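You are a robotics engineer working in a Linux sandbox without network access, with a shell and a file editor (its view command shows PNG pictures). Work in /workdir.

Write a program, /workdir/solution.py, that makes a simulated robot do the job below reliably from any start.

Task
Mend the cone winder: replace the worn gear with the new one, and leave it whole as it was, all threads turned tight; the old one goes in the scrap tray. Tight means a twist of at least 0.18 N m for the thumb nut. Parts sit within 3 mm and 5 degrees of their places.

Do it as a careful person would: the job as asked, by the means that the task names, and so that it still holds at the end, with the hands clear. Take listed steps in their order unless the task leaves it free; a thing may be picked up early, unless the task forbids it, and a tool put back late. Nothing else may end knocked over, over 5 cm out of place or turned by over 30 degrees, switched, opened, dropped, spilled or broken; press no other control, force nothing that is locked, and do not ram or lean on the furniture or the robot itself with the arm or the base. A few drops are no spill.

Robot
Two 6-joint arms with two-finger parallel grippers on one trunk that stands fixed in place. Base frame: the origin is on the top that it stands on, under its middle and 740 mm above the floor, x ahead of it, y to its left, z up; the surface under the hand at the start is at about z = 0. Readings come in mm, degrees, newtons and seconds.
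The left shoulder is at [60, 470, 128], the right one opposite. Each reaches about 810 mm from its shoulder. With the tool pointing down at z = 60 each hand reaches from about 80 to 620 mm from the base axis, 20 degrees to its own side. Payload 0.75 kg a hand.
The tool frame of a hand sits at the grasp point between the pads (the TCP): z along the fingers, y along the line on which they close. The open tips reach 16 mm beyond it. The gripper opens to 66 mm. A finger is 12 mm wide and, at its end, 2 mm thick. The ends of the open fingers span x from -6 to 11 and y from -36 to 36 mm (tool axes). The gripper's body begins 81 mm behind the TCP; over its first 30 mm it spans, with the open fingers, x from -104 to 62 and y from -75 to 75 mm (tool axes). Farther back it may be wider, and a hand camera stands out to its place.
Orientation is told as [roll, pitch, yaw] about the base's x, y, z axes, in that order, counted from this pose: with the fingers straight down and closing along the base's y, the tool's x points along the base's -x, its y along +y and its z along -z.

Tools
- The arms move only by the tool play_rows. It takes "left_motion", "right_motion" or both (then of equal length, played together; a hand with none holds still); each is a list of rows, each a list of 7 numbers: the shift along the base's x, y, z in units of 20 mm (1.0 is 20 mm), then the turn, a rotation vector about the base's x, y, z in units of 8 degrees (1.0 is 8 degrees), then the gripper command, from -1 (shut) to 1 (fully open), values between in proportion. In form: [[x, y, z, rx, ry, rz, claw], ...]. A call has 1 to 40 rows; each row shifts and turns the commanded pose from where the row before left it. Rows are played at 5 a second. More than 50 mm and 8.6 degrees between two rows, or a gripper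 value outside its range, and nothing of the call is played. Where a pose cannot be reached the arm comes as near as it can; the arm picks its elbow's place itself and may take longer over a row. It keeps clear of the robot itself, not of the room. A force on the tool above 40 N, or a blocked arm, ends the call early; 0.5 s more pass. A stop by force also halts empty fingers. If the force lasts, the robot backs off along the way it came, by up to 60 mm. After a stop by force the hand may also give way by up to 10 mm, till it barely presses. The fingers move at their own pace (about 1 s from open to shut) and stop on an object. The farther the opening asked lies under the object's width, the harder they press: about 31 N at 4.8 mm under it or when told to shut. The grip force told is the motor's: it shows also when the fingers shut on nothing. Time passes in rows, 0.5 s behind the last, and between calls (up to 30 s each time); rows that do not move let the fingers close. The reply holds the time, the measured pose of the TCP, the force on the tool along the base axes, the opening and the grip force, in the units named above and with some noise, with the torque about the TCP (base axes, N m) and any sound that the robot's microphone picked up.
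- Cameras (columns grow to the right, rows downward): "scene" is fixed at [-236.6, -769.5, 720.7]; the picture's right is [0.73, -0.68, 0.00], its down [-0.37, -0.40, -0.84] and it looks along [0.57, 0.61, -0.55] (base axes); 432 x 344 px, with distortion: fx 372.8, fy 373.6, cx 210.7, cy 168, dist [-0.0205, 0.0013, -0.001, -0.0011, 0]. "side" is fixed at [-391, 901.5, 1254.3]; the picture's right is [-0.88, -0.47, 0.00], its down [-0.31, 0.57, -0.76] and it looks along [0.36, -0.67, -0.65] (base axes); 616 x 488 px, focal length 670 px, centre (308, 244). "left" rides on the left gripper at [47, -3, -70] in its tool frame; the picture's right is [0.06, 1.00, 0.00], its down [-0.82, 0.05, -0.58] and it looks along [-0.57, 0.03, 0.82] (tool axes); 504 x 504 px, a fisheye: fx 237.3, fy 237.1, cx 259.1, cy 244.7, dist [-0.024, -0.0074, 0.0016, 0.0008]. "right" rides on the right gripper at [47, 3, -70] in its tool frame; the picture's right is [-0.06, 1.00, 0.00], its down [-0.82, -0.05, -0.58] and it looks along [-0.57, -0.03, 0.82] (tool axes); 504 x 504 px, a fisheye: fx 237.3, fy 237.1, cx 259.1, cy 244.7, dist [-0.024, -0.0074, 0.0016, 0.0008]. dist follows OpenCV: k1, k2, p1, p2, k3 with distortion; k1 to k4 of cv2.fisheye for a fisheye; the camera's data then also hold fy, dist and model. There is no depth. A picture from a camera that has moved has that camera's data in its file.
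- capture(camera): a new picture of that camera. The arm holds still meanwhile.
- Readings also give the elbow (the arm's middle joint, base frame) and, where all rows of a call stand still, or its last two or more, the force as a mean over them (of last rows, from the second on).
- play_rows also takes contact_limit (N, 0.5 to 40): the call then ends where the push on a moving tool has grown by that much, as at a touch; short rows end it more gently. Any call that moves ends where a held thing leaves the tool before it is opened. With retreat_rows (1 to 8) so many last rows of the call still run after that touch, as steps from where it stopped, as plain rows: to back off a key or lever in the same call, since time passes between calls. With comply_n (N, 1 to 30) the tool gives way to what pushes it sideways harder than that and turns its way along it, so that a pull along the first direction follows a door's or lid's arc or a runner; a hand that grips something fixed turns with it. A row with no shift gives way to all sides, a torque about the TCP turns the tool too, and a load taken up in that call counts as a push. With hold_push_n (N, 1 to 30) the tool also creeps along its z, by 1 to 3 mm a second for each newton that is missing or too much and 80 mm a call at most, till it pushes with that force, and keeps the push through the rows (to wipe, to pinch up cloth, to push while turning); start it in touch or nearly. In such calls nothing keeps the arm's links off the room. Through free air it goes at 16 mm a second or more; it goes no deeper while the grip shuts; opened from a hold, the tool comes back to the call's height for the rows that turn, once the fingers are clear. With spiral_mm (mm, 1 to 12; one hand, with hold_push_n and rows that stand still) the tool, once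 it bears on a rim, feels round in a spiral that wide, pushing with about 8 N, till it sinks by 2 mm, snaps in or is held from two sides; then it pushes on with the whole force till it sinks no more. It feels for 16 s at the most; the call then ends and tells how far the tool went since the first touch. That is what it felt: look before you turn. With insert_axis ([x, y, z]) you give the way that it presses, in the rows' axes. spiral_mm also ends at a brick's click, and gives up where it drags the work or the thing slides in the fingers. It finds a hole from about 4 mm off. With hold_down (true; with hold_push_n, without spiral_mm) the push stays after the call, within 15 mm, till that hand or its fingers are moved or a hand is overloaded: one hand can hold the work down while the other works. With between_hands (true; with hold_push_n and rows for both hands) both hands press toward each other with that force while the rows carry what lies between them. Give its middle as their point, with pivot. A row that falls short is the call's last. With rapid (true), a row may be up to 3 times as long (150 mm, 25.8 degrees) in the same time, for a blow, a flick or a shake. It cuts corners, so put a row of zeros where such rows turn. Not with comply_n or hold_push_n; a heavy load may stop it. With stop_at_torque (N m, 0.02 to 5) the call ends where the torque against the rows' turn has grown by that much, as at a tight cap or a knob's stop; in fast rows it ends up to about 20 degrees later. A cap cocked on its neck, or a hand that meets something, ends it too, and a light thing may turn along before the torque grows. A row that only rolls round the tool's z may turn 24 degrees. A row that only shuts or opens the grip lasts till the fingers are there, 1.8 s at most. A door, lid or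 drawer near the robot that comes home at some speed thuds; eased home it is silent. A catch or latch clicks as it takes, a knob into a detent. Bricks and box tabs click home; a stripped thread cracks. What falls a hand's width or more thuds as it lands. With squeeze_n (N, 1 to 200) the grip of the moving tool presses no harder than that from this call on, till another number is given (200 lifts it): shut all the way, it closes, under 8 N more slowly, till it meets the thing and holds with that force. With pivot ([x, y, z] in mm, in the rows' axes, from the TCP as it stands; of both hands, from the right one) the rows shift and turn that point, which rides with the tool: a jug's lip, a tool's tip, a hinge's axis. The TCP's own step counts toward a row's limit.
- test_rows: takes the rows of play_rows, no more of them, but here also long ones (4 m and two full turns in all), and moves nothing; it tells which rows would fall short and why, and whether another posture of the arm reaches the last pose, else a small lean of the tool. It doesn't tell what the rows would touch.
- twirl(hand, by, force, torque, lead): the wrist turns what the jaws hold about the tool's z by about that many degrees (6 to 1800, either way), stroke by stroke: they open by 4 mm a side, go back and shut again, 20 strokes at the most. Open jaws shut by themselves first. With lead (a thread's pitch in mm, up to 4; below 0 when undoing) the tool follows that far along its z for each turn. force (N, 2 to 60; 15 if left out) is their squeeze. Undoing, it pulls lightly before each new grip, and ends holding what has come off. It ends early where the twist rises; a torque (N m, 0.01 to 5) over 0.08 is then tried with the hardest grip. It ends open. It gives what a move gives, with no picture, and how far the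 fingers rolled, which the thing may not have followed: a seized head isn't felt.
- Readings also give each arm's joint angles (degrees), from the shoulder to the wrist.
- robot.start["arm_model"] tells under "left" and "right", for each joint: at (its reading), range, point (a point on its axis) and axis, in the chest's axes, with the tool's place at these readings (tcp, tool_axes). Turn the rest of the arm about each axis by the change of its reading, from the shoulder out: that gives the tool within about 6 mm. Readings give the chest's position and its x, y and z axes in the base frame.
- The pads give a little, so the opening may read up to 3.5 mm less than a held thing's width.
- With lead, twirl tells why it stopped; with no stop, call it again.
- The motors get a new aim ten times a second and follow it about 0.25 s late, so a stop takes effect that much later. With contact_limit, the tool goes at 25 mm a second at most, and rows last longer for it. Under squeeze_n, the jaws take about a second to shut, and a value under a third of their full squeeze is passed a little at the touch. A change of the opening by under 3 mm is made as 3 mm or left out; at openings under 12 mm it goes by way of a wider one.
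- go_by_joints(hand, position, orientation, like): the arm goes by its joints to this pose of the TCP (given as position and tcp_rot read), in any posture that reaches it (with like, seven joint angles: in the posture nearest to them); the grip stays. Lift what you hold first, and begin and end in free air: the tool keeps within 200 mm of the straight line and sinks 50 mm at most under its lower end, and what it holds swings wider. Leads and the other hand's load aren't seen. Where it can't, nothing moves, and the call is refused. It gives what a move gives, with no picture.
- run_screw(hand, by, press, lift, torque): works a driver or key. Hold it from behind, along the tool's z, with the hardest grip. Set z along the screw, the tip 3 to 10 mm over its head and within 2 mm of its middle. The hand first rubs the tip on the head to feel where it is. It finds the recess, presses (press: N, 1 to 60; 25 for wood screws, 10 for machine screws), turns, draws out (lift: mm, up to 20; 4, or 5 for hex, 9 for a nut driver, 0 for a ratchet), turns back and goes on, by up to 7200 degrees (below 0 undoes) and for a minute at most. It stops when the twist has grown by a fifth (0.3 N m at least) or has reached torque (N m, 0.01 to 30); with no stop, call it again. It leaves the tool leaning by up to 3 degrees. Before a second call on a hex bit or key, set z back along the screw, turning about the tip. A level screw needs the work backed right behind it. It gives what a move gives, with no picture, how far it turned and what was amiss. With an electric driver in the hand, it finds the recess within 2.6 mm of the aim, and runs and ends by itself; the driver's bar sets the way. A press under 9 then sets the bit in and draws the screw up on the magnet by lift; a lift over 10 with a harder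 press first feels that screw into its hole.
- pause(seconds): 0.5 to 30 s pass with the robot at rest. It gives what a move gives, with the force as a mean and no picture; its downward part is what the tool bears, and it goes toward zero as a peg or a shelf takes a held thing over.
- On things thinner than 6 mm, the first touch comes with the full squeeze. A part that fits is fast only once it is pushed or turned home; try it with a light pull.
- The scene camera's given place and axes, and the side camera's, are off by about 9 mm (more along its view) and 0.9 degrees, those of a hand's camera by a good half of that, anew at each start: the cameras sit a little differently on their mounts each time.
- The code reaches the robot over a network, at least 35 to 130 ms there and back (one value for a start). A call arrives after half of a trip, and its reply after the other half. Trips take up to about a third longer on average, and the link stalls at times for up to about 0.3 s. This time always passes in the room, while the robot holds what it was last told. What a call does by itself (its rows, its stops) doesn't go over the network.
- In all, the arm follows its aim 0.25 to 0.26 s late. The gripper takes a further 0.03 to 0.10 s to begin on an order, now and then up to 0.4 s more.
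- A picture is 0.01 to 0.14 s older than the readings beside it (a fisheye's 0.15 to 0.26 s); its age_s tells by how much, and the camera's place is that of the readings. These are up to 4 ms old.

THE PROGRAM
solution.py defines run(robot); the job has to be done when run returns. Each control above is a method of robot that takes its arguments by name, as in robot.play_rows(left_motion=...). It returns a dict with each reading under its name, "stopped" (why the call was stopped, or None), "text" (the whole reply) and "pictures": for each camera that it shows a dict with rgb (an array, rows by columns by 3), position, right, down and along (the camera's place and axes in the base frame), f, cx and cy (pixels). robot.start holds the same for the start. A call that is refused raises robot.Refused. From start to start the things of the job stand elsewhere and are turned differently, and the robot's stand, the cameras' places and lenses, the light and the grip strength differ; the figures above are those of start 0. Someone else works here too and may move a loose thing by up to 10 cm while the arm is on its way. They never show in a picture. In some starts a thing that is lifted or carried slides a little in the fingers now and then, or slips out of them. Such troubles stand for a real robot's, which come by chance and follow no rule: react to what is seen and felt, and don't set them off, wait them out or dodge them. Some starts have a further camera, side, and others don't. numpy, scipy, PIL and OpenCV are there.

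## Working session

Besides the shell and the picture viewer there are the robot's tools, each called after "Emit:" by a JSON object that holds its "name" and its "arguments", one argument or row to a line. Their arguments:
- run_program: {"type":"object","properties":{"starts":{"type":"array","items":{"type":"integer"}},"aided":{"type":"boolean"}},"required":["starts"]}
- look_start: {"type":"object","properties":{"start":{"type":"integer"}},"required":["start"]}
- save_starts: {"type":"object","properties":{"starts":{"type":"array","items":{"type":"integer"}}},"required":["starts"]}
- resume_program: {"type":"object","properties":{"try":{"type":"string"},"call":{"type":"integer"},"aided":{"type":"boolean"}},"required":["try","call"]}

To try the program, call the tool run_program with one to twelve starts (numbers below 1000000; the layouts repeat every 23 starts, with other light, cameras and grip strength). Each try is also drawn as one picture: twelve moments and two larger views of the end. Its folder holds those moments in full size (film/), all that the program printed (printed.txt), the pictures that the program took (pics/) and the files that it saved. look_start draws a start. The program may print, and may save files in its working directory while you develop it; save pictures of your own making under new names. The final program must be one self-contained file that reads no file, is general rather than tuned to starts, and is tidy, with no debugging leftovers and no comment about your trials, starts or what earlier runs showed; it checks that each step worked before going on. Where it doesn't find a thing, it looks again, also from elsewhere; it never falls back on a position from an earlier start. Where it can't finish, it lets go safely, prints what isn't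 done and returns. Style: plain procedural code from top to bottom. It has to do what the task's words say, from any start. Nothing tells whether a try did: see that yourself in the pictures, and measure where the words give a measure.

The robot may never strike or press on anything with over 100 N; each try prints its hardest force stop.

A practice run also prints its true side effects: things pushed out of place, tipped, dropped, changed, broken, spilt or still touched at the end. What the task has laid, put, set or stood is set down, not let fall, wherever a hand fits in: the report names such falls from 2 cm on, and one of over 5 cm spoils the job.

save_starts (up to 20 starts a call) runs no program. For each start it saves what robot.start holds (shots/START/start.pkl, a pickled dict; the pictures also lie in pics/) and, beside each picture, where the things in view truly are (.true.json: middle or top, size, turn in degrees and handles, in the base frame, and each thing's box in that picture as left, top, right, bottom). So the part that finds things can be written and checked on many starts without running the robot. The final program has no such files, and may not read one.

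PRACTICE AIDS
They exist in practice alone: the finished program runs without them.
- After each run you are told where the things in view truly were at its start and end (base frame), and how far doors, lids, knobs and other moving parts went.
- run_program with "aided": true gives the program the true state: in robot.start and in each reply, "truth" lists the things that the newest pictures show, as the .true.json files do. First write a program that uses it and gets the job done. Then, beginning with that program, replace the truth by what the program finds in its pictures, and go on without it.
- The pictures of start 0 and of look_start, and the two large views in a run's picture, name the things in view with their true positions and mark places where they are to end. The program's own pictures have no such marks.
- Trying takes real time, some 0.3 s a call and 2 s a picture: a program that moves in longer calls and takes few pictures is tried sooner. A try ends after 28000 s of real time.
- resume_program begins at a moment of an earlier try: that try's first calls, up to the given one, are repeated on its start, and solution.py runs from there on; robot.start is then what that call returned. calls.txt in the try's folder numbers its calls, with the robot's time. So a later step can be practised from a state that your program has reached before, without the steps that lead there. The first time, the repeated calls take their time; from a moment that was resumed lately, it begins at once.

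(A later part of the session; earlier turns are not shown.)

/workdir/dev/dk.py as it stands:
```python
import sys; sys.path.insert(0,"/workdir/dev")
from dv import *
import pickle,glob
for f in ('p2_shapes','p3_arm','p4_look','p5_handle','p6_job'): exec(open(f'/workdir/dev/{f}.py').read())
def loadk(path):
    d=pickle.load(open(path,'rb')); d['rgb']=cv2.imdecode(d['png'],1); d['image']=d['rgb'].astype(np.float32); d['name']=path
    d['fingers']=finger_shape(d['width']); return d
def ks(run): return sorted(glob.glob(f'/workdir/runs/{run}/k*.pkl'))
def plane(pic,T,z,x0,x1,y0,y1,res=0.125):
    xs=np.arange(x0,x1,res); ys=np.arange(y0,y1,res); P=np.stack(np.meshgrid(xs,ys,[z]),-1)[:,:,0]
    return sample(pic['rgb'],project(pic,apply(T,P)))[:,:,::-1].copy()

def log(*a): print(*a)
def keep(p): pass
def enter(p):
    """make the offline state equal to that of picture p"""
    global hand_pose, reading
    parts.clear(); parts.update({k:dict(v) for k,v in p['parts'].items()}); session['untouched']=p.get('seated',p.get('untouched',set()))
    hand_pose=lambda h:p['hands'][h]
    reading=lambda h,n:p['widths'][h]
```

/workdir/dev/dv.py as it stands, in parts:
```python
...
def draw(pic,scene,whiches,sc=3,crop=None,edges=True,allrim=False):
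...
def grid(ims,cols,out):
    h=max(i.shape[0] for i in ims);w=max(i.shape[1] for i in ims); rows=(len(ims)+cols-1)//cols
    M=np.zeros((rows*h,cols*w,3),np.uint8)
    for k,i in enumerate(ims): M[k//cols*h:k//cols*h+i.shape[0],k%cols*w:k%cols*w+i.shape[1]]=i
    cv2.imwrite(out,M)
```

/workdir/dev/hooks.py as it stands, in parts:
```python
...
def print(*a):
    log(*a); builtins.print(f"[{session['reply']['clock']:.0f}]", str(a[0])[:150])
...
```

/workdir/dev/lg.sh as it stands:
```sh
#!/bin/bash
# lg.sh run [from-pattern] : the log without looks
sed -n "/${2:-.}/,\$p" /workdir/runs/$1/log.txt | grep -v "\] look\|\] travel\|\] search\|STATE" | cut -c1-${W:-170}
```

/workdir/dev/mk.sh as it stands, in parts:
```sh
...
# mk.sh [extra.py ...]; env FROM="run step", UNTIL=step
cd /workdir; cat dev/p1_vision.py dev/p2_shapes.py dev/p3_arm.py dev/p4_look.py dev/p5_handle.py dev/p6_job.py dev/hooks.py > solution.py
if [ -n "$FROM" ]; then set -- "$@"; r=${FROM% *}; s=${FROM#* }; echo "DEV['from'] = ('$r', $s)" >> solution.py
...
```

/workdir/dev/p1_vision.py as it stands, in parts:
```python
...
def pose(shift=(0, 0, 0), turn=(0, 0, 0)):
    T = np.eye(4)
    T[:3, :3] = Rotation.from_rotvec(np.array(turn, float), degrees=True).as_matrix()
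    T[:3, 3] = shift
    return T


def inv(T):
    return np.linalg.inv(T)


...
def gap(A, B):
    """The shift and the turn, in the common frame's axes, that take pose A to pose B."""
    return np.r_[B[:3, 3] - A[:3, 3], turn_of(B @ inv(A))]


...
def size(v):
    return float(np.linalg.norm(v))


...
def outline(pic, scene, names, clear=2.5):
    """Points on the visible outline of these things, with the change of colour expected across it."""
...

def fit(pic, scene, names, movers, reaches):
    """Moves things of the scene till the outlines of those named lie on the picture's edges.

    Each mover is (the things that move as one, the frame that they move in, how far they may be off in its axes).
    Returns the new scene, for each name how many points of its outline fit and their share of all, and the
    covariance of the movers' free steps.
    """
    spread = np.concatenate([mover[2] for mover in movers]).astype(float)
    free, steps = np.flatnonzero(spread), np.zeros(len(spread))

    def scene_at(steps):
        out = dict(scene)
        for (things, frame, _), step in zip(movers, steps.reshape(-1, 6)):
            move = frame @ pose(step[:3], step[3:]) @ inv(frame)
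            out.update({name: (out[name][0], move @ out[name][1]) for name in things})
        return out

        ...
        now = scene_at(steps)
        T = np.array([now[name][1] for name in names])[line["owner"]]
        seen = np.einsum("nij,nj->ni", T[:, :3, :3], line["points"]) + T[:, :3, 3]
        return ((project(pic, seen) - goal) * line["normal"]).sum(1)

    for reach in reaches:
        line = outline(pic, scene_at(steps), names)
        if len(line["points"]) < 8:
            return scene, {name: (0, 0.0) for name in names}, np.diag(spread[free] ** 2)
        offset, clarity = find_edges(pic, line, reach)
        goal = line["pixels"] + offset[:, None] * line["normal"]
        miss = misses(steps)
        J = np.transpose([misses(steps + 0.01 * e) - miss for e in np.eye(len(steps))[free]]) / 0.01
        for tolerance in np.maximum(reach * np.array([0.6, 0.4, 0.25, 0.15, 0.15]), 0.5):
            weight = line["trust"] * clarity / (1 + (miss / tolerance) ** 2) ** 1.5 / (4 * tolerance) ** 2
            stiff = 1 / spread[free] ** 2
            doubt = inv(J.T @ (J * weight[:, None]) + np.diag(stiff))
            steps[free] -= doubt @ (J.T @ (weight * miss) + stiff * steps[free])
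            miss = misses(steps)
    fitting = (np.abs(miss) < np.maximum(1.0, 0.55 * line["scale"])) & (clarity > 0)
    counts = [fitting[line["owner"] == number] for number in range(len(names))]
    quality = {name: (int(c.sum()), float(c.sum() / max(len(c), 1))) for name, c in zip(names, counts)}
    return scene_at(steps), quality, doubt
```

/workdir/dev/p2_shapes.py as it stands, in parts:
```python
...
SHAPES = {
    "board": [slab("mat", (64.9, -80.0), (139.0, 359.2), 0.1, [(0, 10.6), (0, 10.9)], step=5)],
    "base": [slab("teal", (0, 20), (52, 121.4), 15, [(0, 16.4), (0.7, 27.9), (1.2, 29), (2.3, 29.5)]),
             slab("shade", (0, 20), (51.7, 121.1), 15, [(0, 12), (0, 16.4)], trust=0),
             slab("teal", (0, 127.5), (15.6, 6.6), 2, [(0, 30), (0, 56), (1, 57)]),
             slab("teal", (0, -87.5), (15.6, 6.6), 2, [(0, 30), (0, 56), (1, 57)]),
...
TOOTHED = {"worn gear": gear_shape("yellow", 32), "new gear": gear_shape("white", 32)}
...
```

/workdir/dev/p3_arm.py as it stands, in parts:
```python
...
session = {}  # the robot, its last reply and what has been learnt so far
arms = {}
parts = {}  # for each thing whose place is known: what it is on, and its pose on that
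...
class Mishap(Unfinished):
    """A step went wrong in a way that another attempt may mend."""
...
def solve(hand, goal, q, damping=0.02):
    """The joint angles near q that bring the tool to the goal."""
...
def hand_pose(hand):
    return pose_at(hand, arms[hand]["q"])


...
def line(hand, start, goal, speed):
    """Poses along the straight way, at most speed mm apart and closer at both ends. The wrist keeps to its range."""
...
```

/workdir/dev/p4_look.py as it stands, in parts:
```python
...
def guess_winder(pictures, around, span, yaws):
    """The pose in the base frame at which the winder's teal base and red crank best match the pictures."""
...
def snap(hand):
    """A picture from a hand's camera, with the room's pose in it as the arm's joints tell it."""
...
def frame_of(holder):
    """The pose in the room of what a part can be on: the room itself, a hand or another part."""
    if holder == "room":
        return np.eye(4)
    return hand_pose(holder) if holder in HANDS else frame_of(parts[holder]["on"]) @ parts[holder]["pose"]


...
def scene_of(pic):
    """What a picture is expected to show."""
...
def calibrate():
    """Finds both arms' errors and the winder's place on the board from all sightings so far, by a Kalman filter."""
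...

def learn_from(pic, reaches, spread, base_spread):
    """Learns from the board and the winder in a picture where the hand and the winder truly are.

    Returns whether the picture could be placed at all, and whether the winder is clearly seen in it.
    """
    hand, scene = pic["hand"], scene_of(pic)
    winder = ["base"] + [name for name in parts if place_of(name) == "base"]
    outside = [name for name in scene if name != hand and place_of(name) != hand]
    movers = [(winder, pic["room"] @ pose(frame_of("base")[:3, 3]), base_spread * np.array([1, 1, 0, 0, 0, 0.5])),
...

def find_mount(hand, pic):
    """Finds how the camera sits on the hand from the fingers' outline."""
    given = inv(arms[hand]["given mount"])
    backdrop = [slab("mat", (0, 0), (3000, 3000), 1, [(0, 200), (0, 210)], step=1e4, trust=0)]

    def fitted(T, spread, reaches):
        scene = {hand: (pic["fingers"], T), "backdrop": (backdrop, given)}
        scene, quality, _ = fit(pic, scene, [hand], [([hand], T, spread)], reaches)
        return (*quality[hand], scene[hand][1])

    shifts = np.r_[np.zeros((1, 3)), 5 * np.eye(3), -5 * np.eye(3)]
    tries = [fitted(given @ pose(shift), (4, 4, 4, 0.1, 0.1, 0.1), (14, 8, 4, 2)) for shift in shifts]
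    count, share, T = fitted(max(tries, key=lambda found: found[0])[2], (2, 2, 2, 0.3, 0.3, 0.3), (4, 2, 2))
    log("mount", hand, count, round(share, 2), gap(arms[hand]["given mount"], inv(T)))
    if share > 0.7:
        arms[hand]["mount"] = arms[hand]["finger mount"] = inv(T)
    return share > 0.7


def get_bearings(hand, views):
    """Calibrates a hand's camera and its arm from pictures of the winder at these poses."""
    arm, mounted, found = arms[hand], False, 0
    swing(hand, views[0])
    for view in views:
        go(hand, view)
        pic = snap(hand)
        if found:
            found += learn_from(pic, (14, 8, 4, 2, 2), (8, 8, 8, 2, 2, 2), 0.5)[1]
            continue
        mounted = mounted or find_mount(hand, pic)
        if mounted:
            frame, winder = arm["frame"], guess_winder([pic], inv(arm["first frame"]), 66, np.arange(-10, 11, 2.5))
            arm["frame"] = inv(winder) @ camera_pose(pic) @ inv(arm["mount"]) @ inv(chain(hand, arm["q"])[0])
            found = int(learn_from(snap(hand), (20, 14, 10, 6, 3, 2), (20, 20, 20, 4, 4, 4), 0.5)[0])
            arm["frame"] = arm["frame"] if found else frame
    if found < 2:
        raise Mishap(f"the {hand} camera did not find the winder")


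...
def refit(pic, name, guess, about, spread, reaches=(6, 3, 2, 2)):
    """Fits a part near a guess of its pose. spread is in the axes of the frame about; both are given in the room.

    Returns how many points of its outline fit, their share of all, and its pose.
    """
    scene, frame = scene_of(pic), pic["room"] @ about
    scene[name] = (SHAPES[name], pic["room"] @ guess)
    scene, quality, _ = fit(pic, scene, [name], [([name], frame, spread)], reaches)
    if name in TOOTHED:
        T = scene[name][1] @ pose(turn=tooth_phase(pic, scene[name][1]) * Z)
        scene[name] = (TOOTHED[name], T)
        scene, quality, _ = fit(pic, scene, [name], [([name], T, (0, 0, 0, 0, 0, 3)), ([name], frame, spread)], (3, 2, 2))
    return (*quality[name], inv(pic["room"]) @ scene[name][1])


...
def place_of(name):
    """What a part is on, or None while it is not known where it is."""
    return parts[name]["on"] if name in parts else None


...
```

```bash
cd /workdir; W=200 dev/lg.sh 038_start4 "nut right" 2>/dev/null | head -50; grep -n "twisted\|tighten\|shut nut" runs/038_start4/printed.txt | cut -c1-220 | head -40
```

```text
11:[514] shut nut right [103.67 -74.71  30.37] [  0.04   0.9  -84.04] F [0.2, -0.8, -0.3] M [0.09, -0.1, 0.02] w 25.2 33.2 None []
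27:[555] twisted right [-0.26 -3.11 91.74] [  0.3   -0.39 -97.64] F [-4.3, -4.3, 1.9] M [0.05, -0.23, 0.07] w 25.2 33.5 None []
33:[576] twisted right [-0.71 -2.89 93.51] [  0.64   0.34 -98.79] F [-0.6, -0.2, 1.2] M [0.01, -0.2, 0.09] w 25.8 15.9 None []
38:[597] twisted right [-0.51 -2.71 92.2 ] [  0.56   0.1  -98.48] F [-1.6, 0.4, -0.5] M [0.08, -0.22, 0.04] w 25.8 16.3 None []
43:[617] twisted right [-0.51 -2.89 91.  ] [  0.6    0.19 -99.  ] F [0.4, 0.7, 4.5] M [0.03, -0.16, 0.02] w 25.8 15.4 None []
48:[642] twisted right [-0.99 -4.65 88.77] [  0.06  -0.47 -97.56] F [-0.4, -0.9, 3.7] M [-0.05, 0.04, 0.06] w 25.8 15.5 None []
53:[663] twisted right [-1.31 -3.93 87.49] [  0.08  -0.2  -98.29] F [0.1, -0.6, 0.2] M [-0.01, -0.18, 0.03] w 25.8 16.1 None []
58:[683] twisted right [ 1.81  1.67 87.35] [ 0.96 -1.81 45.07] F [0.5, 3.1, 0.0] M [-0.09, 0.04, -0.27] w 25.8 16.8 stopped in row 25 (right hand): the torque grew by the amount asked; the commanded pose is now the measu
63:[710] tighten 0.34929318227339495 3.0042977770091133 -7.075682189577386
64:[710] tighten 0.3697076712366094 3.621375544613244 -5.692759957181517
65:[711] tighten 0.43301983376315917 3.5332396177801737 -3.6046240303484467
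```

```bash
cd /workdir; awk '/^\[(70|71|72|73|74|75|76|77|78|79|80|81)[0-9]\]/' runs/039_start1/log.txt | cut -c1-230
```

```text
[702] trim 1 [0.83 0.53 0.17] [ 0.57 -0.14 -0.85 -0.38]
[704] shut nut right [-1.66 -1.89 88.5 ] [   0.36    0.32 -128.22] F [2.4, 4.3, 0.0] M [-0.03, -0.06, 0.0] w 25.5 17.8 None []
[712] twisted right [-0.55 -2.6  87.91] [  0.69  -0.54 -97.52] F [0.1, 0.4, 0.6] M [-0.02, -0.12, 0.03] w 25.5 18.2 None []
[718] look right bo71/1.00 ba140/0.84 [-0.21  0.03 -0.16  0.09  0.11 -0.23] [-1. -3. 87.] [-0.13  0.73 -0.06] [-0.03  0.74 -0.08]
[722] trim 2 [0.16 0.54 0.71] [ 0.29 -0.97 -0.19 -0.67]
[724] shut nut right [-1.2  -1.4  87.08] [   0.62    0.6  -127.92] F [2.8, 3.7, -0.7] M [-0.08, 0.01, 0.02] w 25.5 17.9 None []
[733] twisted right [  2.3  -11.6   86.74] [ -0.96  -1.63 -88.72] F [-0.5, 1.1, 0.9] M [-0.06, 0.06, 0.0] w 0.0 19.4 stopped in row 40 (right hand): the held thing left the tool; the commanded pose is now the measured one ['stoppe
[733] Mishap: the nut did not turn (stopped in row 40 (right hand): the held thing left the tool; the commanded pose is now the measured one)
[738] travel right [  4.  -7. 129.] [  20. -230.  195.] -42 at 195
[745] travel right [  20. -229.  199.] [ -2.  -2. 112.] -128 at 199
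[759] look right bo81/1.00 ba154/0.79 [-0.58 -0.18  0.26  0.15 -0.26 -0.03] [ -3.  -2. 109.] [2.53 0.86 0.36] [-0.03  0.81  0.09]
[769] trim 4 [0.8  0.14 0.04] [-0.2  -0.08 -0.93 -0.07]
[771] shut nut right [-6.09  0.82 88.24] [  -0.26    0.42 -127.52] F [-3.8, -3.3, 2.7] M [0.01, 0.0, 0.02] w 23.0 17.8 None []
[773] twisted right [-20.05   7.2   88.83] [  -2.24    1.8  -170.31] F [-2.0, -3.2, 0.8] M [0.08, 0.0, -0.03] w 0.0 3.1 stopped in row 6 (right hand): the held thing left the tool; the commanded pose is now the measured one ['stop
[773] Mishap: the nut did not turn (stopped in row 6 (right hand): the held thing left the tool; the commanded pose is now the measured one)
[779] travel right [-20.  10. 133.] [  20. -230.  195.] -42 at 195
[792] travel right [  21. -228.  193.] [  0.  -2. 112.] -129 at 193
[806] look right bo83/1.00 ba153/0.78 [-0.14 -0.14 -0.08  0.07 -0.07 -0.01] [ -1.  -2. 110.] [2.88 0.89 0.43] [2.68 0.85 0.35]
[814] trim 3 [0.01 0.31 0.66] [ 0.04 -0.81 -0.02  0.25]
[816] shut nut right [-5.49  1.82 87.43] [  -0.19    0.87 -128.91] F [-2.1, 2.1, 2.8] M [0.03, 0.11, 0.01] w 23.9 16.9 None []
[819] twisted right [-20.85   9.5   87.11] [  -2.73    2.48 -178.81] F [-0.2, 1.6, 1.5] M [-0.09, 0.04, 0.01] w 0.0 24.2 stopped in row 7 (right hand): the held thing left the tool; the commanded pose is now the measured one ['sto
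[819] Mishap: the nut did not turn (stopped in row 7 (right hand): the held thing left the tool; the commanded pose is now the measured one)
```

```bash
cd /workdir; grep -n "STEP 6" -A45 runs/039_start13/log.txt | cut -c1-230
```

```text
87:[196] STEP 6 take_nut_off right
88-[196] travel left [-16. 211.  60.] [ 20. 230. 195.] 45 at 195
89-[210] travel right [  19. -230.  196.] [  0.  -3. 112.] -89 at 196
90-[214] look right bo123/0.90 ba147/0.85 br146/1.00 nu80/0.82 [-0.25 -0.18 -0.32  0.04 -0.09  0.01] [ -1.  -5. 110.] [-0.25  0.22  0.01] [ 0.04  0.19 -0.05]
91-[226] trim 6 [0.16 0.37 0.77] [ 0.41 -1.04 -0.23 -3.59]
92-[228] shut nut right [ 0.29 -4.76 83.48] [  0.3    0.33 -84.95] F [-0.5, 0.5, -0.1] M [0.09, -0.21, 0.01] w 25.8 32.8 None []
93-[236] twisted right [-2.41 -5.38 84.25] [  -0.65    0.99 -115.45] F [-1.1, -5.5, -0.6] M [0.04, 0.03, -0.05] w 25.5 33.0 None []
94-[243] look right bo108/0.89 ba83/0.55 br138/0.99 [-0.47  0.64 -0.24 -0.01 -0.14  0.03] [-2. -7. 83.] [-0.69  0.14 -0.7 ] [-0.01  0.23 -0.02]
95-[243] look right bo105/0.88 ba79/0.52 br135/0.99 [-0.18  0.02 -0.12  0.01 -0.03  0.  ] [-2. -7. 83.] [-0.51 -0.52 -0.75] [-0.36 -0.4  -0.7 ]
96-[243] look right bo106/0.88 ba96/0.79 br10/0.11 [ 0.01  0.04  0.03  0.03  0.03 -0.01] [-2. -7. 83.] [-0.44 73.73 -0.05] [-0.36 -0.4  -0.7 ]
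97-[243] Mishap: the winder has moved
98-[249] travel right [ -3.  -9. 111.] [  20. -230.  195.] -42 at 195
99-[256] travel right [  20. -232.  196.] [ -0.  70. 113.] -87 at 196
100-[256] Mishap: the way is out of the right arm's reach
101-[260] travel right [  20. -232.  196.] [ -0.  70. 113.] -87 at 196
102-[260] Mishap: the way is out of the right arm's reach
103-[264] travel right [  20. -232.  196.] [ -0.  70. 113.] -87 at 196
104-[264] Mishap: the way is out of the right arm's reach
105-[268] travel right [  20. -232.  196.] [ -0.  70. 113.] -87 at 196
106-[268] Mishap: the way is out of the right arm's reach
107-[272] travel right [  20. -232.  196.] [ -0.  70. 113.] -87 at 196
108-[272] Mishap: the way is out of the right arm's reach
109-[276] travel right [  20. -232.  196.] [ -0.  70. 113.] -87 at 196
110-[276] Mishap: the way is out of the right arm's reach
111-[280] travel right [  20. -232.  196.] [ -0.  70. 113.] -87 at 196
112-[280] Mishap: the way is out of the right arm's reach
113-[287] Stopped, as it went wrong too often. Not done: take the nut off; take the bridge off; put the worn gear in the tray; put the new gear in; put the bridge back; put the nut back and turn it tight; put the head back; put th
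```

```bash
cd /workdir; ls runs/039_start1 | grep -E "k07[0-9]{2}|k08[0-9]{2}"; cat > /tmp/a1.py <<'E'
exec(open('/workdir/dev/dk.py').read())
ims=[]
for k in [k for k in ks('039_start1') if 715<float(k.split('/k')[-1][:6])<810][:3]+[k for k in ks('039_start13') if 240<float(k.split('/k')[-1][:6])<245]:
    p=loadk(k); enter(p); sc=scene_of(p)
    ims.append(draw(p,sc,['base','board','bridge'],sc=1.6))
grid(ims,2,'/workdir/v/a1.png')
E
python3 /tmp/a1.py
```

```text
k0718.0_55.pkl
k0759.4_56.pkl
k0806.5_57.pkl
k0852.0_58.pkl
k0887.9_59.pkl
k0891.1_60.pkl
k0895.3_61.pkl
k0897.5_62.pkl
```

View /workdir/v/a1.png

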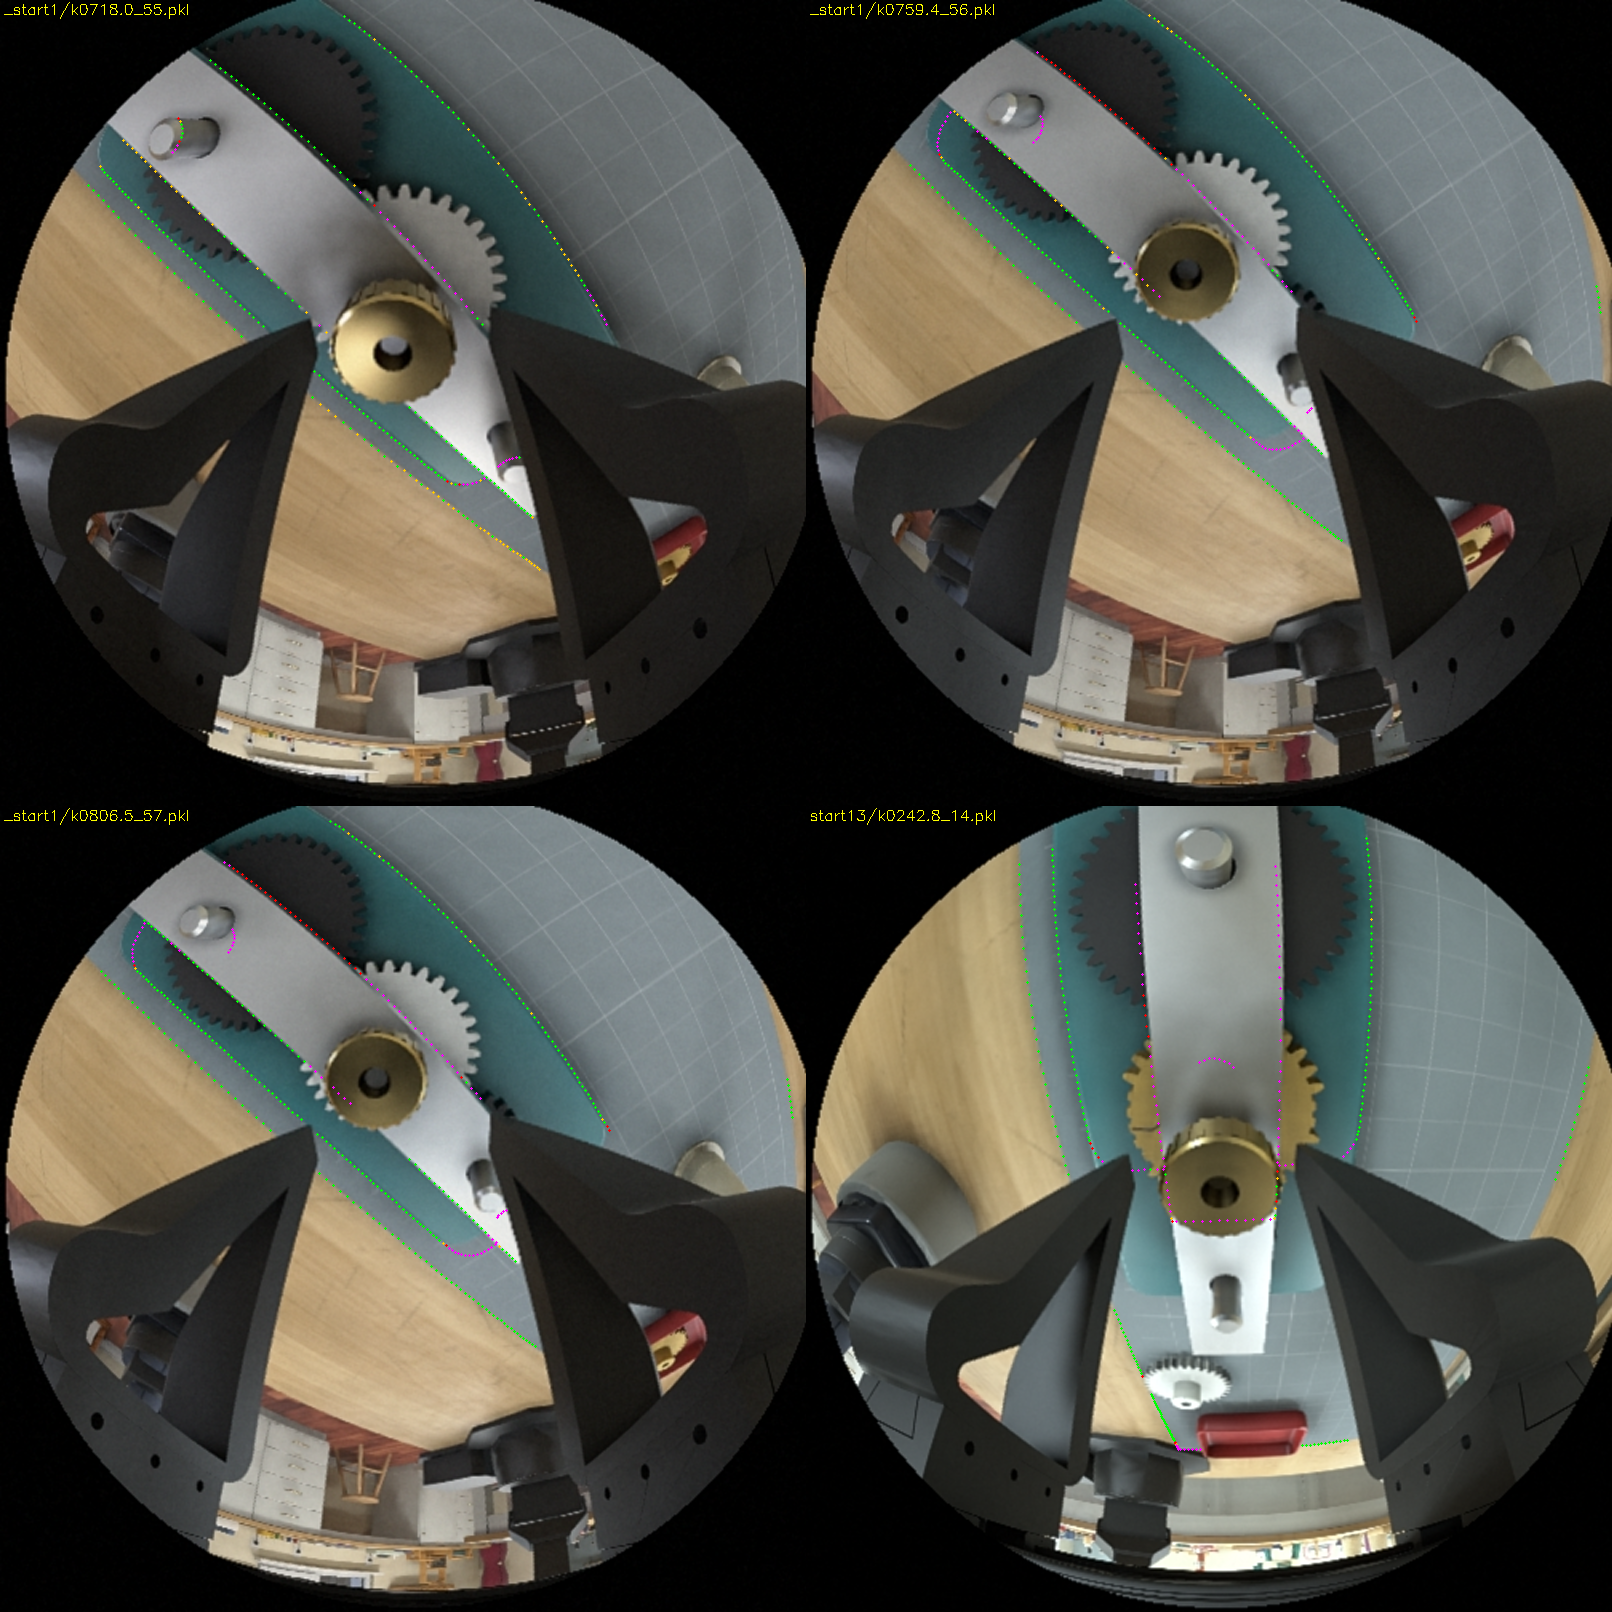

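```bash
cd /workdir; mkdir -p dev/old/ctx6 && cp dev/p*.py dev/old/ctx6/; python3 - <<'E'
import re
s=open('dev/p1_vision.py').read()
s=s.replace('''def fit(pic, scene, names, movers, reaches):
    """Moves things of the scene till the outlines of those named lie on the picture's edges.

    Each mover is (the things that move as one, the frame that they move in, how far they may be off in its axes).
    Returns the new scene, for each name how many points of its outline fit and their share of all, and the
    covariance of the movers' free steps.
    """''','''def fit(pic, scene, names, movers, reaches, vague=()):
    """Moves things of the scene till the outlines of those named lie on the picture's edges. Vague things count little.

    Each mover is (the things that move as one, the frame that they move in, how far they may be off in its axes).
    Returns the new scene, for each name how many points of its outline fit and how many it has, and the covariance
    of the movers' free steps.
    """''')
s=s.replace('''            return scene, {name: (0, 0.0) for name in names}, np.diag(spread[free] ** 2)
''','''            return scene, {name: (0, 0) for name in names}, np.diag(spread[free] ** 2)
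        line["trust"] *= np.where([name in vague for name in names], 1.0 if reach > 4 else 0.03, 1.0)[line["owner"]]
''')
s=s.replace('''    counts = [fitting[line["owner"] == number] for number in range(len(names))]
    quality = {name: (int(c.sum()), float(c.sum() / max(len(c), 1))) for name, c in zip(names, counts)}
    return scene_at(steps), quality, doubt
''','''    quality = {name: (fitting[line["owner"] == n].sum(), (line["owner"] == n).sum()) for n, name in enumerate(names)}
    return scene_at(steps), quality, doubt


def tally(quality, *names):
    """How many points on the outlines of these things fit, and their share of all."""
    count, total = np.sum([quality[name] for name in names], axis=0)
    return int(count), float(count / max(total, 1))
''')
open('dev/p1_vision.py','w').write(s)

s=open('dev/p4_look.py').read()
a=s.index('def learn_from(');b=s.index('def find_mount(')
s=s[:a]+'''# What a picture tells: whether it could be placed at all, how many points of the winder's outline fit and their share
# of all, the camera's pose in the room, the winder's x, y and yaw, and the covariance of these.
Sight = namedtuple("Sight", "placed count share camera base doubt")


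def sight(pic, guess, reaches, spread, base_spread):
    """Fits the board and the winder to a picture, starting from a guess of the winder's pose."""
    hand, scene = pic["hand"], scene_of(pic)
    winder = ["base"] + [name for name in parts if place_of(name) == "base"]
    scene.update({name: (SHAPES[name], pic["room"] @ guess @ inv(frame_of("base")) @ frame_of(name)) for name in winder})
    outside = [name for name in scene if name != hand and place_of(name) != hand]
    movers = [(winder, pic["room"] @ pose(guess[:3, 3]), base_spread * np.array([1, 1, 0, 0, 0, 0.5])),
              (outside, pic["room"] @ pose(hand_pose(hand)[:3, 3]), spread)]
    winder = [name for name in winder if name not in TOOTHED]
    scene, quality, doubt = fit(pic, scene, ["board"] + winder, movers, reaches, set(winder[1:]) - session["untouched"])
    count, share = tally(quality, "board", *winder)
    camera = inv(scene["board"][1])
    base = gap(np.eye(4), camera @ scene["base"][1])[[0, 1, 5]]
    log("look", hand, " ".join(f"{n[:2]}{c}/{s}" for n, (c, s) in quality.items()), gap(hand_pose(hand), camera @ pic["tool"]), hand_pose(hand)[:3, 3].round(), base, session["errors"][:3])
    return Sight(count >= 80 and share >= 0.55, *tally(quality, *winder), camera, base, doubt)


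def shows_winder(seen):
    return seen.placed and seen.count >= 40 and seen.share >= 0.55


def learn_from(pic, seen):
    """Learns from a sight where the hand and the winder truly are. Returns whether the winder is clearly seen."""
    hand = pic["hand"]
    if seen.placed:
        signs, floor = np.r_[np.ones(3), -np.ones(6)], np.array([0.3, 0.3, 0.1, 0.25, 0.25, 0.25, 0.06, 0.06, 0.04])
        noise = seen.doubt * np.outer(signs, signs) + np.diag(floor ** 2)
        shift = seen.base - session["errors"][:3]
        pushed = shows_winder(seen) and shift @ np.linalg.solve(noise[:3, :3], shift) > 16
        sighted, drift = seen.camera @ inv(arms[hand]["finger mount"]), 30 + size(shift) if pushed else session["drift"]
        session["sightings"].append((hand, arms[hand]["q"], sighted, seen.base, noise, drift))
        session["drift"] = 0.03
        calibrate()
        pic["tool"] = inv(arms[hand]["mount"])
        pic["room"] = pic["tool"] @ inv(hand_pose(hand))
    return shows_winder(seen)


def best_sight(pic):
    """The best fit of the winder: where it should be, slid along its length (which shows least), or farther off."""
    known = frame_of("base")
    best = sight(pic, known, (6, 3, 2, 2), (3, 3, 3, 0.7, 0.7, 0.7), 1.5)
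    if best.share < 0.85 and len(outline(pic, scene_of(pic), ["base"])["points"]) > 80:
        guesses = [known @ pose(slide * Y) for slide in (0, -8, 8)]
        if not shows_winder(best):
            camera = dict(zip(("right", "down", "along", "position"), inv(pic["room"])[:3].T))
            guesses.append(guess_winder([{**pic, **camera}], known, 108, np.arange(-40, 41, 4)))
        for guess in guesses:
            seen = sight(pic, guess, (20, 14, 10, 6, 3, 2), (1, 1, 1, 0.3, 0.3, 0.3), 10)
            if shows_winder(seen) and seen.share > best.share + 0.08 and seen.count > best.count + 15:
                best = seen
    return best


def look(hand):
    """Takes a picture and learns from it."""
    pic, before = snap(hand), frame_of("base")
    learn_from(pic, best_sight(pic))
    keep(pic)
    if size(gap(before, frame_of("base"))) > 10:
        raise Mishap("the winder has moved")
    return pic


'''+s[b:]
s=s.replace("return (*quality[hand], scene[hand][1])","return (*tally(quality, hand), scene[hand][1])")
s=s.replace("return (*quality[name], inv(pic","return (*tally(quality, name), inv(pic")
s=s.replace("found += learn_from(pic, (14, 8, 4, 2, 2), (8, 8, 8, 2, 2, 2), 0.5)[1]","found += learn_from(pic, sight(pic, frame_of(\"base\"), (14, 8, 4, 2, 2), (8, 8, 8, 2, 2, 2), 0.5))")
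s=s.replace('''            found = int(learn_from(snap(hand), (20, 14, 10, 6, 3, 2), (20, 20, 20, 4, 4, 4), 0.5)[0])
''','''            pic = snap(hand)
            found = int(learn_from(pic, sight(pic, frame_of("base"), (20, 14, 10, 6, 3, 2), (20, 20, 20, 4, 4, 4), 0.5)))
''')
open('dev/p4_look.py','w').write(s)
E
cat > /tmp/a2.py <<'E'
exec(open('/workdir/dev/dk.py').read())
def log(*a): pass
import time as tm
run=sys.argv[1]; rng=np.random.default_rng(0); mag=float(sys.argv[2])
for k in ks(run)[::int(sys.argv[3])]:
    p=loadk(k); enter(p); session['errors']=np.zeros(39)
    true=gap(np.eye(4),frame_of('base'))[[0,1,5]]
    n=len(outline(p, scene_of(p), ["base"])["points"])
    t=tm.time(); b=best_sight(p); t=tm.time()-t
    out=f"{k[-14:]} {p['hand'][0]} {p['hands'][p['hand']][:3,3].round()} n{n} {t:.1f}s {b.count} {b.share:.2f} {b.base-true}"
    if n>80 and mag:
        d=rng.uniform(-1,1,3)*[mag,mag,min(mag/3,25)]
        parts['base']['pose']=pose((*(true[:2]+d[:2]),0),(true[2]+d[2])*Z); b2=best_sight(p)
        out+=f" | {d.round()} {b2.count} {b2.share:.2f} {b2.base-true} {'BAD' if size(b2.base-b.base)>1.2 else ''}"
    print(out)
E
python3 /tmp/a2.py 039_start1 10 1 | cut -c1-170
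```

```text
/k0069.4_0.pkl r [ -16. -244.  129.] n0 0.0s 0 0.00 [ 0.  0. -0.]
/k0072.2_1.pkl r [ -91. -285.  129.] n0 0.0s 0 0.00 [ 0. -0. -0.]
/k0076.0_2.pkl r [ -16. -245.  129.] n0 0.0s 0 0.00 [-0.  0.  0.]
/k0079.4_3.pkl r [  18. -386.  129.] n0 0.0s 0 0.00 [ 0. -0.  0.]
/k0086.9_4.pkl l [ -1.  13. 116.] n128 0.1s 439 0.93 [-0.06  0.02 -0.03] | [ 3. -5. -3.] 440 0.93 [-0.07 -0.14 -0.03] 
/k0099.0_5.pkl r [  3. -86. 138.] n166 0.6s 296 0.85 [-0.11  0.04  0.09] | [-10.   6.   3.] 296 0.85 [-0.13  0.06  0.13] 
/k0101.2_6.pkl r [  1. -69. 108.] n143 0.6s 281 0.83 [-0.05  0.02  0.11] | [2. 5. 0.] 277 0.83 [0.24 3.7  0.09] BAD
/k0110.7_7.pkl r [  4. -54. 133.] n48 0.1s 69 0.88 [-0.01  0.04  0.04]
/k0123.8_8.pkl r [ 102. -174.   50.] n55 0.0s 54 0.93 [ 0.13 -0.1   0.04]
/k0135.3_9.pkl r [ -0. -17. 114.] n142 0.1s 427 0.93 [ 0.11  0.19 -0.01] | [ 9.  6. -3.] 426 0.93 [ 0.02  0.41 -0.03] 
k0148.8_10.pkl l [ -2.  87. 145.] n178 0.1s 447 0.94 [-0.12  0.16 -0.03] | [ 7. -9.  2.] 448 0.94 [-0.07  0.1  -0.04] 
k0151.0_11.pkl l [ -1.  80. 110.] n154 0.1s 427 0.94 [-0.02  0.1  -0.01] | [-6.  7.  0.] 427 0.94 [-0.02  0.08 -0.  ] 
k0160.4_12.pkl l [  2.  73. 128.] n146 0.1s 273 0.90 [-0.1   0.03 -0.04] | [-4. -2. -3.] 273 0.90 [-0.09  0.05 -0.05] 
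k0185.1_13.pkl l [  5. 210.  48.] n92 0.2s 103 0.80 [0.24 0.25 0.07] | [-8.  3.  1.] 108 0.84 [0.51 0.27 0.2 ] 
k0211.8_14.pkl r [ -2.  -3. 111.] n169 0.1s 389 0.92 [-0.08 -0.07  0.01] | [ 2. -2.  3.] 389 0.92 [-0.05 -0.25  0.01] 
k0238.8_15.pkl r [-3. -3. 88.] n152 0.1s 365 0.93 [-0.14 -0.01 -0.01] | [10.  4.  1.] 366 0.93 [-0.09  0.18  0.  ] 
k0257.4_16.pkl r [-2. -3. 89.] n154 0.1s 374 0.93 [-0.19 -0.01 -0.04] | [ 4. -2. -2.] 375 0.93 [-0.13  0.07 -0.02] 
k0278.1_17.pkl r [-2. -3. 91.] n155 0.1s 357 0.89 [-0.04 -0.04 -0.  ] | [ 4.  1. -1.] 355 0.88 [-0.03  0.    0.  ] 
k0298.1_18.pkl r [-2. -2. 92.] n154 0.1s 348 0.88 [-0.1  -0.03 -0.02] | [-0.  8.  3.] 348 0.88 [-0.07  0.15 -0.  ] 
k0320.4_19.pkl r [-1. -1. 93.] n156 0.1s 350 0.88 [-0.1  -0.01 -0.01] | [-3.  1. -1.] 333 0.84 [-0.38  1.24 -0.14] BAD
k0342.2_20.pkl r [-1. -1. 95.] n158 0.1s 362 0.89 [ 0.05 -0.03 -0.01] | [ 2. -3. -1.] 364 0.90 [ 0.04 -0.02  0.  ] 
k0374.0_21.pkl r [104. -75.  48.] n77 0.0s 69 0.90 [-0.03 -0.03  0.03]
k0391.9_22.pkl l [ -2.  26. 128.] n235 0.1s 400 0.96 [ 0.34 -0.   -0.04] | [ 8. -5.  1.] 400 0.96 [ 0.37  0.09 -0.04] 
k0393.9_23.pkl l [-1. 26. 92.] n185 0.1s 334 0.94 [ 0.28 -0.1  -0.  ] | [-8.  7.  2.] 334 0.94 [ 0.27 -0.12 -0.01] 
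k0409.1_24.pkl l [ -1.  26. 102.] n137 0.0s 137 1.00 [ 0.08 -0.15  0.02] | [-5.  8. -3.] 137 1.00 [ 0.04 -0.19  0.  ] 
k0414.1_25.pkl l [129. 126.  43.] n62 0.0s 60 0.97 [0.03 0.07 0.09]
k0424.2_26.pkl r [ -2.  -3. 114.] n254 0.0s 238 0.94 [0.1  0.01 0.01] | [-3. -7. -0.] 237 0.93 [0.06 0.1  0.01] 
k0426.4_27.pkl r [-0. -3. 80.] n211 0.0s 190 0.91 [-0.04 -0.01  0.03] | [ 6. -5. -3.] 190 0.91 [0.01 0.06 0.02] 
k0442.9_28.pkl r [  0.  -5. 115.] n184 0.0s 175 0.96 [ 0.1  -0.04  0.01] | [-2. -6. -3.] 176 0.96 [ 0.03 -0.08  0.01] 
k0448.0_29.pkl r [  17. -384.  132.] n0 0.0s 0 0.00 [ 0. -0. -0.]
k0450.8_30.pkl r [  15. -354.   60.] n0 0.0s 0 0.00 [ 0.  0. -0.]
k0450.8_31.pkl r [  15. -354.   60.] n0 0.0s 0 0.00 [ 0. -0. -0.]
k0460.3_32.pkl r [  15. -353.   78.] n0 0.0s 0 0.00 [ 0. -0. -0.]
k0464.8_33.pkl r [ -92. -285.  130.] n0 0.0s 0 0.00 [-0. -0. -0.]
k0471.4_34.pkl r [-101. -250.   89.] n15 0.0s 15 1.00 [-0.01 -0.01  0.01]
k0473.6_35.pkl r [ -96. -250.   55.] n0 0.0s 0 0.00 [0. 0. 0.]
k0484.6_36.pkl r [ -94. -251.   46.] n5 0.0s 4 1.00 [ 0.03 -0.    0.01]
k0490.5_37.pkl r [  0.  -5. 123.] n189 0.0s 188 0.99 [ 0.12 -0.08  0.03] | [ 2. -4.  1.] 189 0.99 [ 0.38 -3.15  0.14] BAD
k0493.5_38.pkl r [ -0.  -5. 112.] n199 0.0s 197 0.99 [ 0.01 -0.06  0.01] | [-6.  9. -1.] 197 0.99 [-0.03  0.15  0.01] 
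k0510.0_39.pkl r [ 2. -8. 94.] n231 0.0s 219 0.95 [ 0.01 -0.09  0.  ] | [-8.  3.  3.] 220 0.95 [-0.01  0.01  0.01] 
k0512.2_40.pkl l [129. 126.  41.] n60 0.0s 58 0.97 [ 0.07 -0.01  0.01]
k0521.8_41.pkl l [ -1.  26. 117.] n153 0.0s 152 0.99 [-0.04 -0.11  0.02] | [-1.  9. -0.] 152 0.99 [-0.03 -0.11  0.02] 
k0528.4_42.pkl l [ -0.  24. 108.] n153 0.0s 150 0.98 [ 0.03 -0.13  0.01] | [-1.  2.  3.] 150 0.99 [ 0.01 -0.38  0.03] 
k0546.0_43.pkl l [  0.  25. 111.] n207 0.1s 335 0.88 [ 0.04 -0.13  0.  ] | [ 9. -1.  2.] 336 0.88 [ 0.04 -0.07  0.  ] 
k0557.3_44.pkl r [ 102. -107.  128.] n51 0.0s 88 0.73 [ 0.15 -0.21 -0.04]
k0561.6_45.pkl r [ 98. -76.  86.] n0 0.0s 25 0.62 [0.04 0.   0.01]
k0563.8_46.pkl r [ 99. -75.  51.] n36 0.0s 37 0.84 [0.19 0.   0.05]
k0571.1_47.pkl r [ 97. -75.  43.] n34 0.0s 29 0.78 [ 0.15 -0.   -0.02]
k0589.9_48.pkl r [ -2.  -2. 117.] n159 0.4s 210 0.80 [0.05 0.04 0.  ] | [-0.  1.  2.] 196 0.75 [0.39 0.49 0.36] 
k0593.8_49.pkl r [ -3.  -3. 107.] n157 0.3s 198 0.78 [-0.1   0.01 -0.08] | [-2.  5.  1.] 199 0.78 [-0.06  0.16 -0.06] 
k0618.7_50.pkl r [-1. -4. 92.] n169 0.4s 318 0.84 [-0.06  0.11 -0.08] | [ 9. -8.  2.] 314 0.83 [-0.01  0.48 -0.04] 
k0639.0_51.pkl r [-1. -3. 91.] n172 0.4s 324 0.84 [-0.18  0.05 -0.09] | [ 9.  9. -3.] 319 0.81 [-0.16  0.26 -0.07] 
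k0658.0_52.pkl r [-1. -3. 90.] n172 0.4s 307 0.79 [ 0.06  0.03 -0.21] | [ 7. 10.  3.] 306 0.79 [ 0.07  0.23 -0.17] 
k0677.4_53.pkl r [-1. -4. 90.] n170 0.5s 319 0.82 [-0.17  0.01 -0.04] | [-7.  9.  3.] 316 0.82 [-0.15  0.12 -0.02] 
k0699.3_54.pkl r [-1. -3. 89.] n170 0.4s 312 0.81 [-0.13 -0.02 -0.02] | [ 6. -0. -2.] 308 0.80 [-0.13 -0.1  -0.02] 
k0718.0_55.pkl r [-1. -3. 87.] n167 0.5s 311 0.81 [-0.09 -0.03 -0.13] | [ 6.  8. -2.] 299 0.78 [-0.08  0.16 -0.11] 
k0759.4_56.pkl r [ -3.  -2. 109.] n192 0.9s 312 0.77 [ 0.1  11.28  0.12] | [ 1. -1.  3.] 310 0.76 [ 0.1  11.38  0.12] 
k0806.5_57.pkl r [ -1.  -2. 110.] n195 0.9s 322 0.77 [-0.03 11.37  0.01] | [-9.  5.  1.] 322 0.77 [-0.04 11.44  0.01] 
k0852.0_58.pkl r [ -0.  -2. 111.] n196 0.9s 326 0.77 [-0.05 11.34  0.  ] | [-9.  4. -3.] 323 0.77 [-0.05 11.4  -0.  ] 
k0887.9_59.pkl r [  5. -35. 128.] n182 0.3s 276 0.91 [-0.08 11.2   0.05] | [5. 0. 3.] 277 0.92 [-0.08 11.2   0.06] 
k0891.1_60.pkl r [  7. -23. 129.] n202 0.4s 289 0.93 [-0.09 11.    0.03] | [-9.  7. -3.] 290 0.93 [-0.11 11.09  0.02] 
k0895.3_61.pkl r [ -0.   8. 145.] n209 0.4s 346 0.94 [-0.04 11.44 -0.05] | [-3. -1.  3.] 346 0.94 [-0.05 11.43 -0.04] 
k0897.5_62.pkl r [  1.  11. 109.] n174 0.4s 300 0.94 [-0.04 11.23  0.  ] | [ 1. -5. -2.] 300 0.94 [-0.04 11.27 -0.  ] 
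k0904.8_63.pkl r [-2. 10. 94.] n135 0.4s 225 0.93 [0.08 3.97 0.03] | [ 8. -5. -3.] 224 0.92 [0.09 4.   0.02] 
k0926.7_64.pkl r [ -0. -24. 131.] n186 0.1s 304 0.93 [-0.03 -0.05 -0.11] | [-4.  2.  0.] 290 0.89 [-0.69  1.32  0.06] BAD
k0943.7_65.pkl r [ -8.   6. 110.] n192 0.5s 341 0.82 [-0.08  0.04 -0.12] | [ 6.  1. -1.] 340 0.82 [-0.07  0.21 -0.13] 
k0988.4_66.pkl r [ -7.   7. 109.] n194 0.8s 323 0.76 [ -1.   -12.05  -0.22] | [-2.  6.  1.] 321 0.75 [ -0.99 -11.97  -0.22] 
k1030.3_67.pkl r [ -8.   4. 109.] n190 0.9s 322 0.76 [ -0.68 -12.22  -0.02] | [ 9. -3.  0.] 321 0.76 [ -0.65 -12.14  -0.01] 
```

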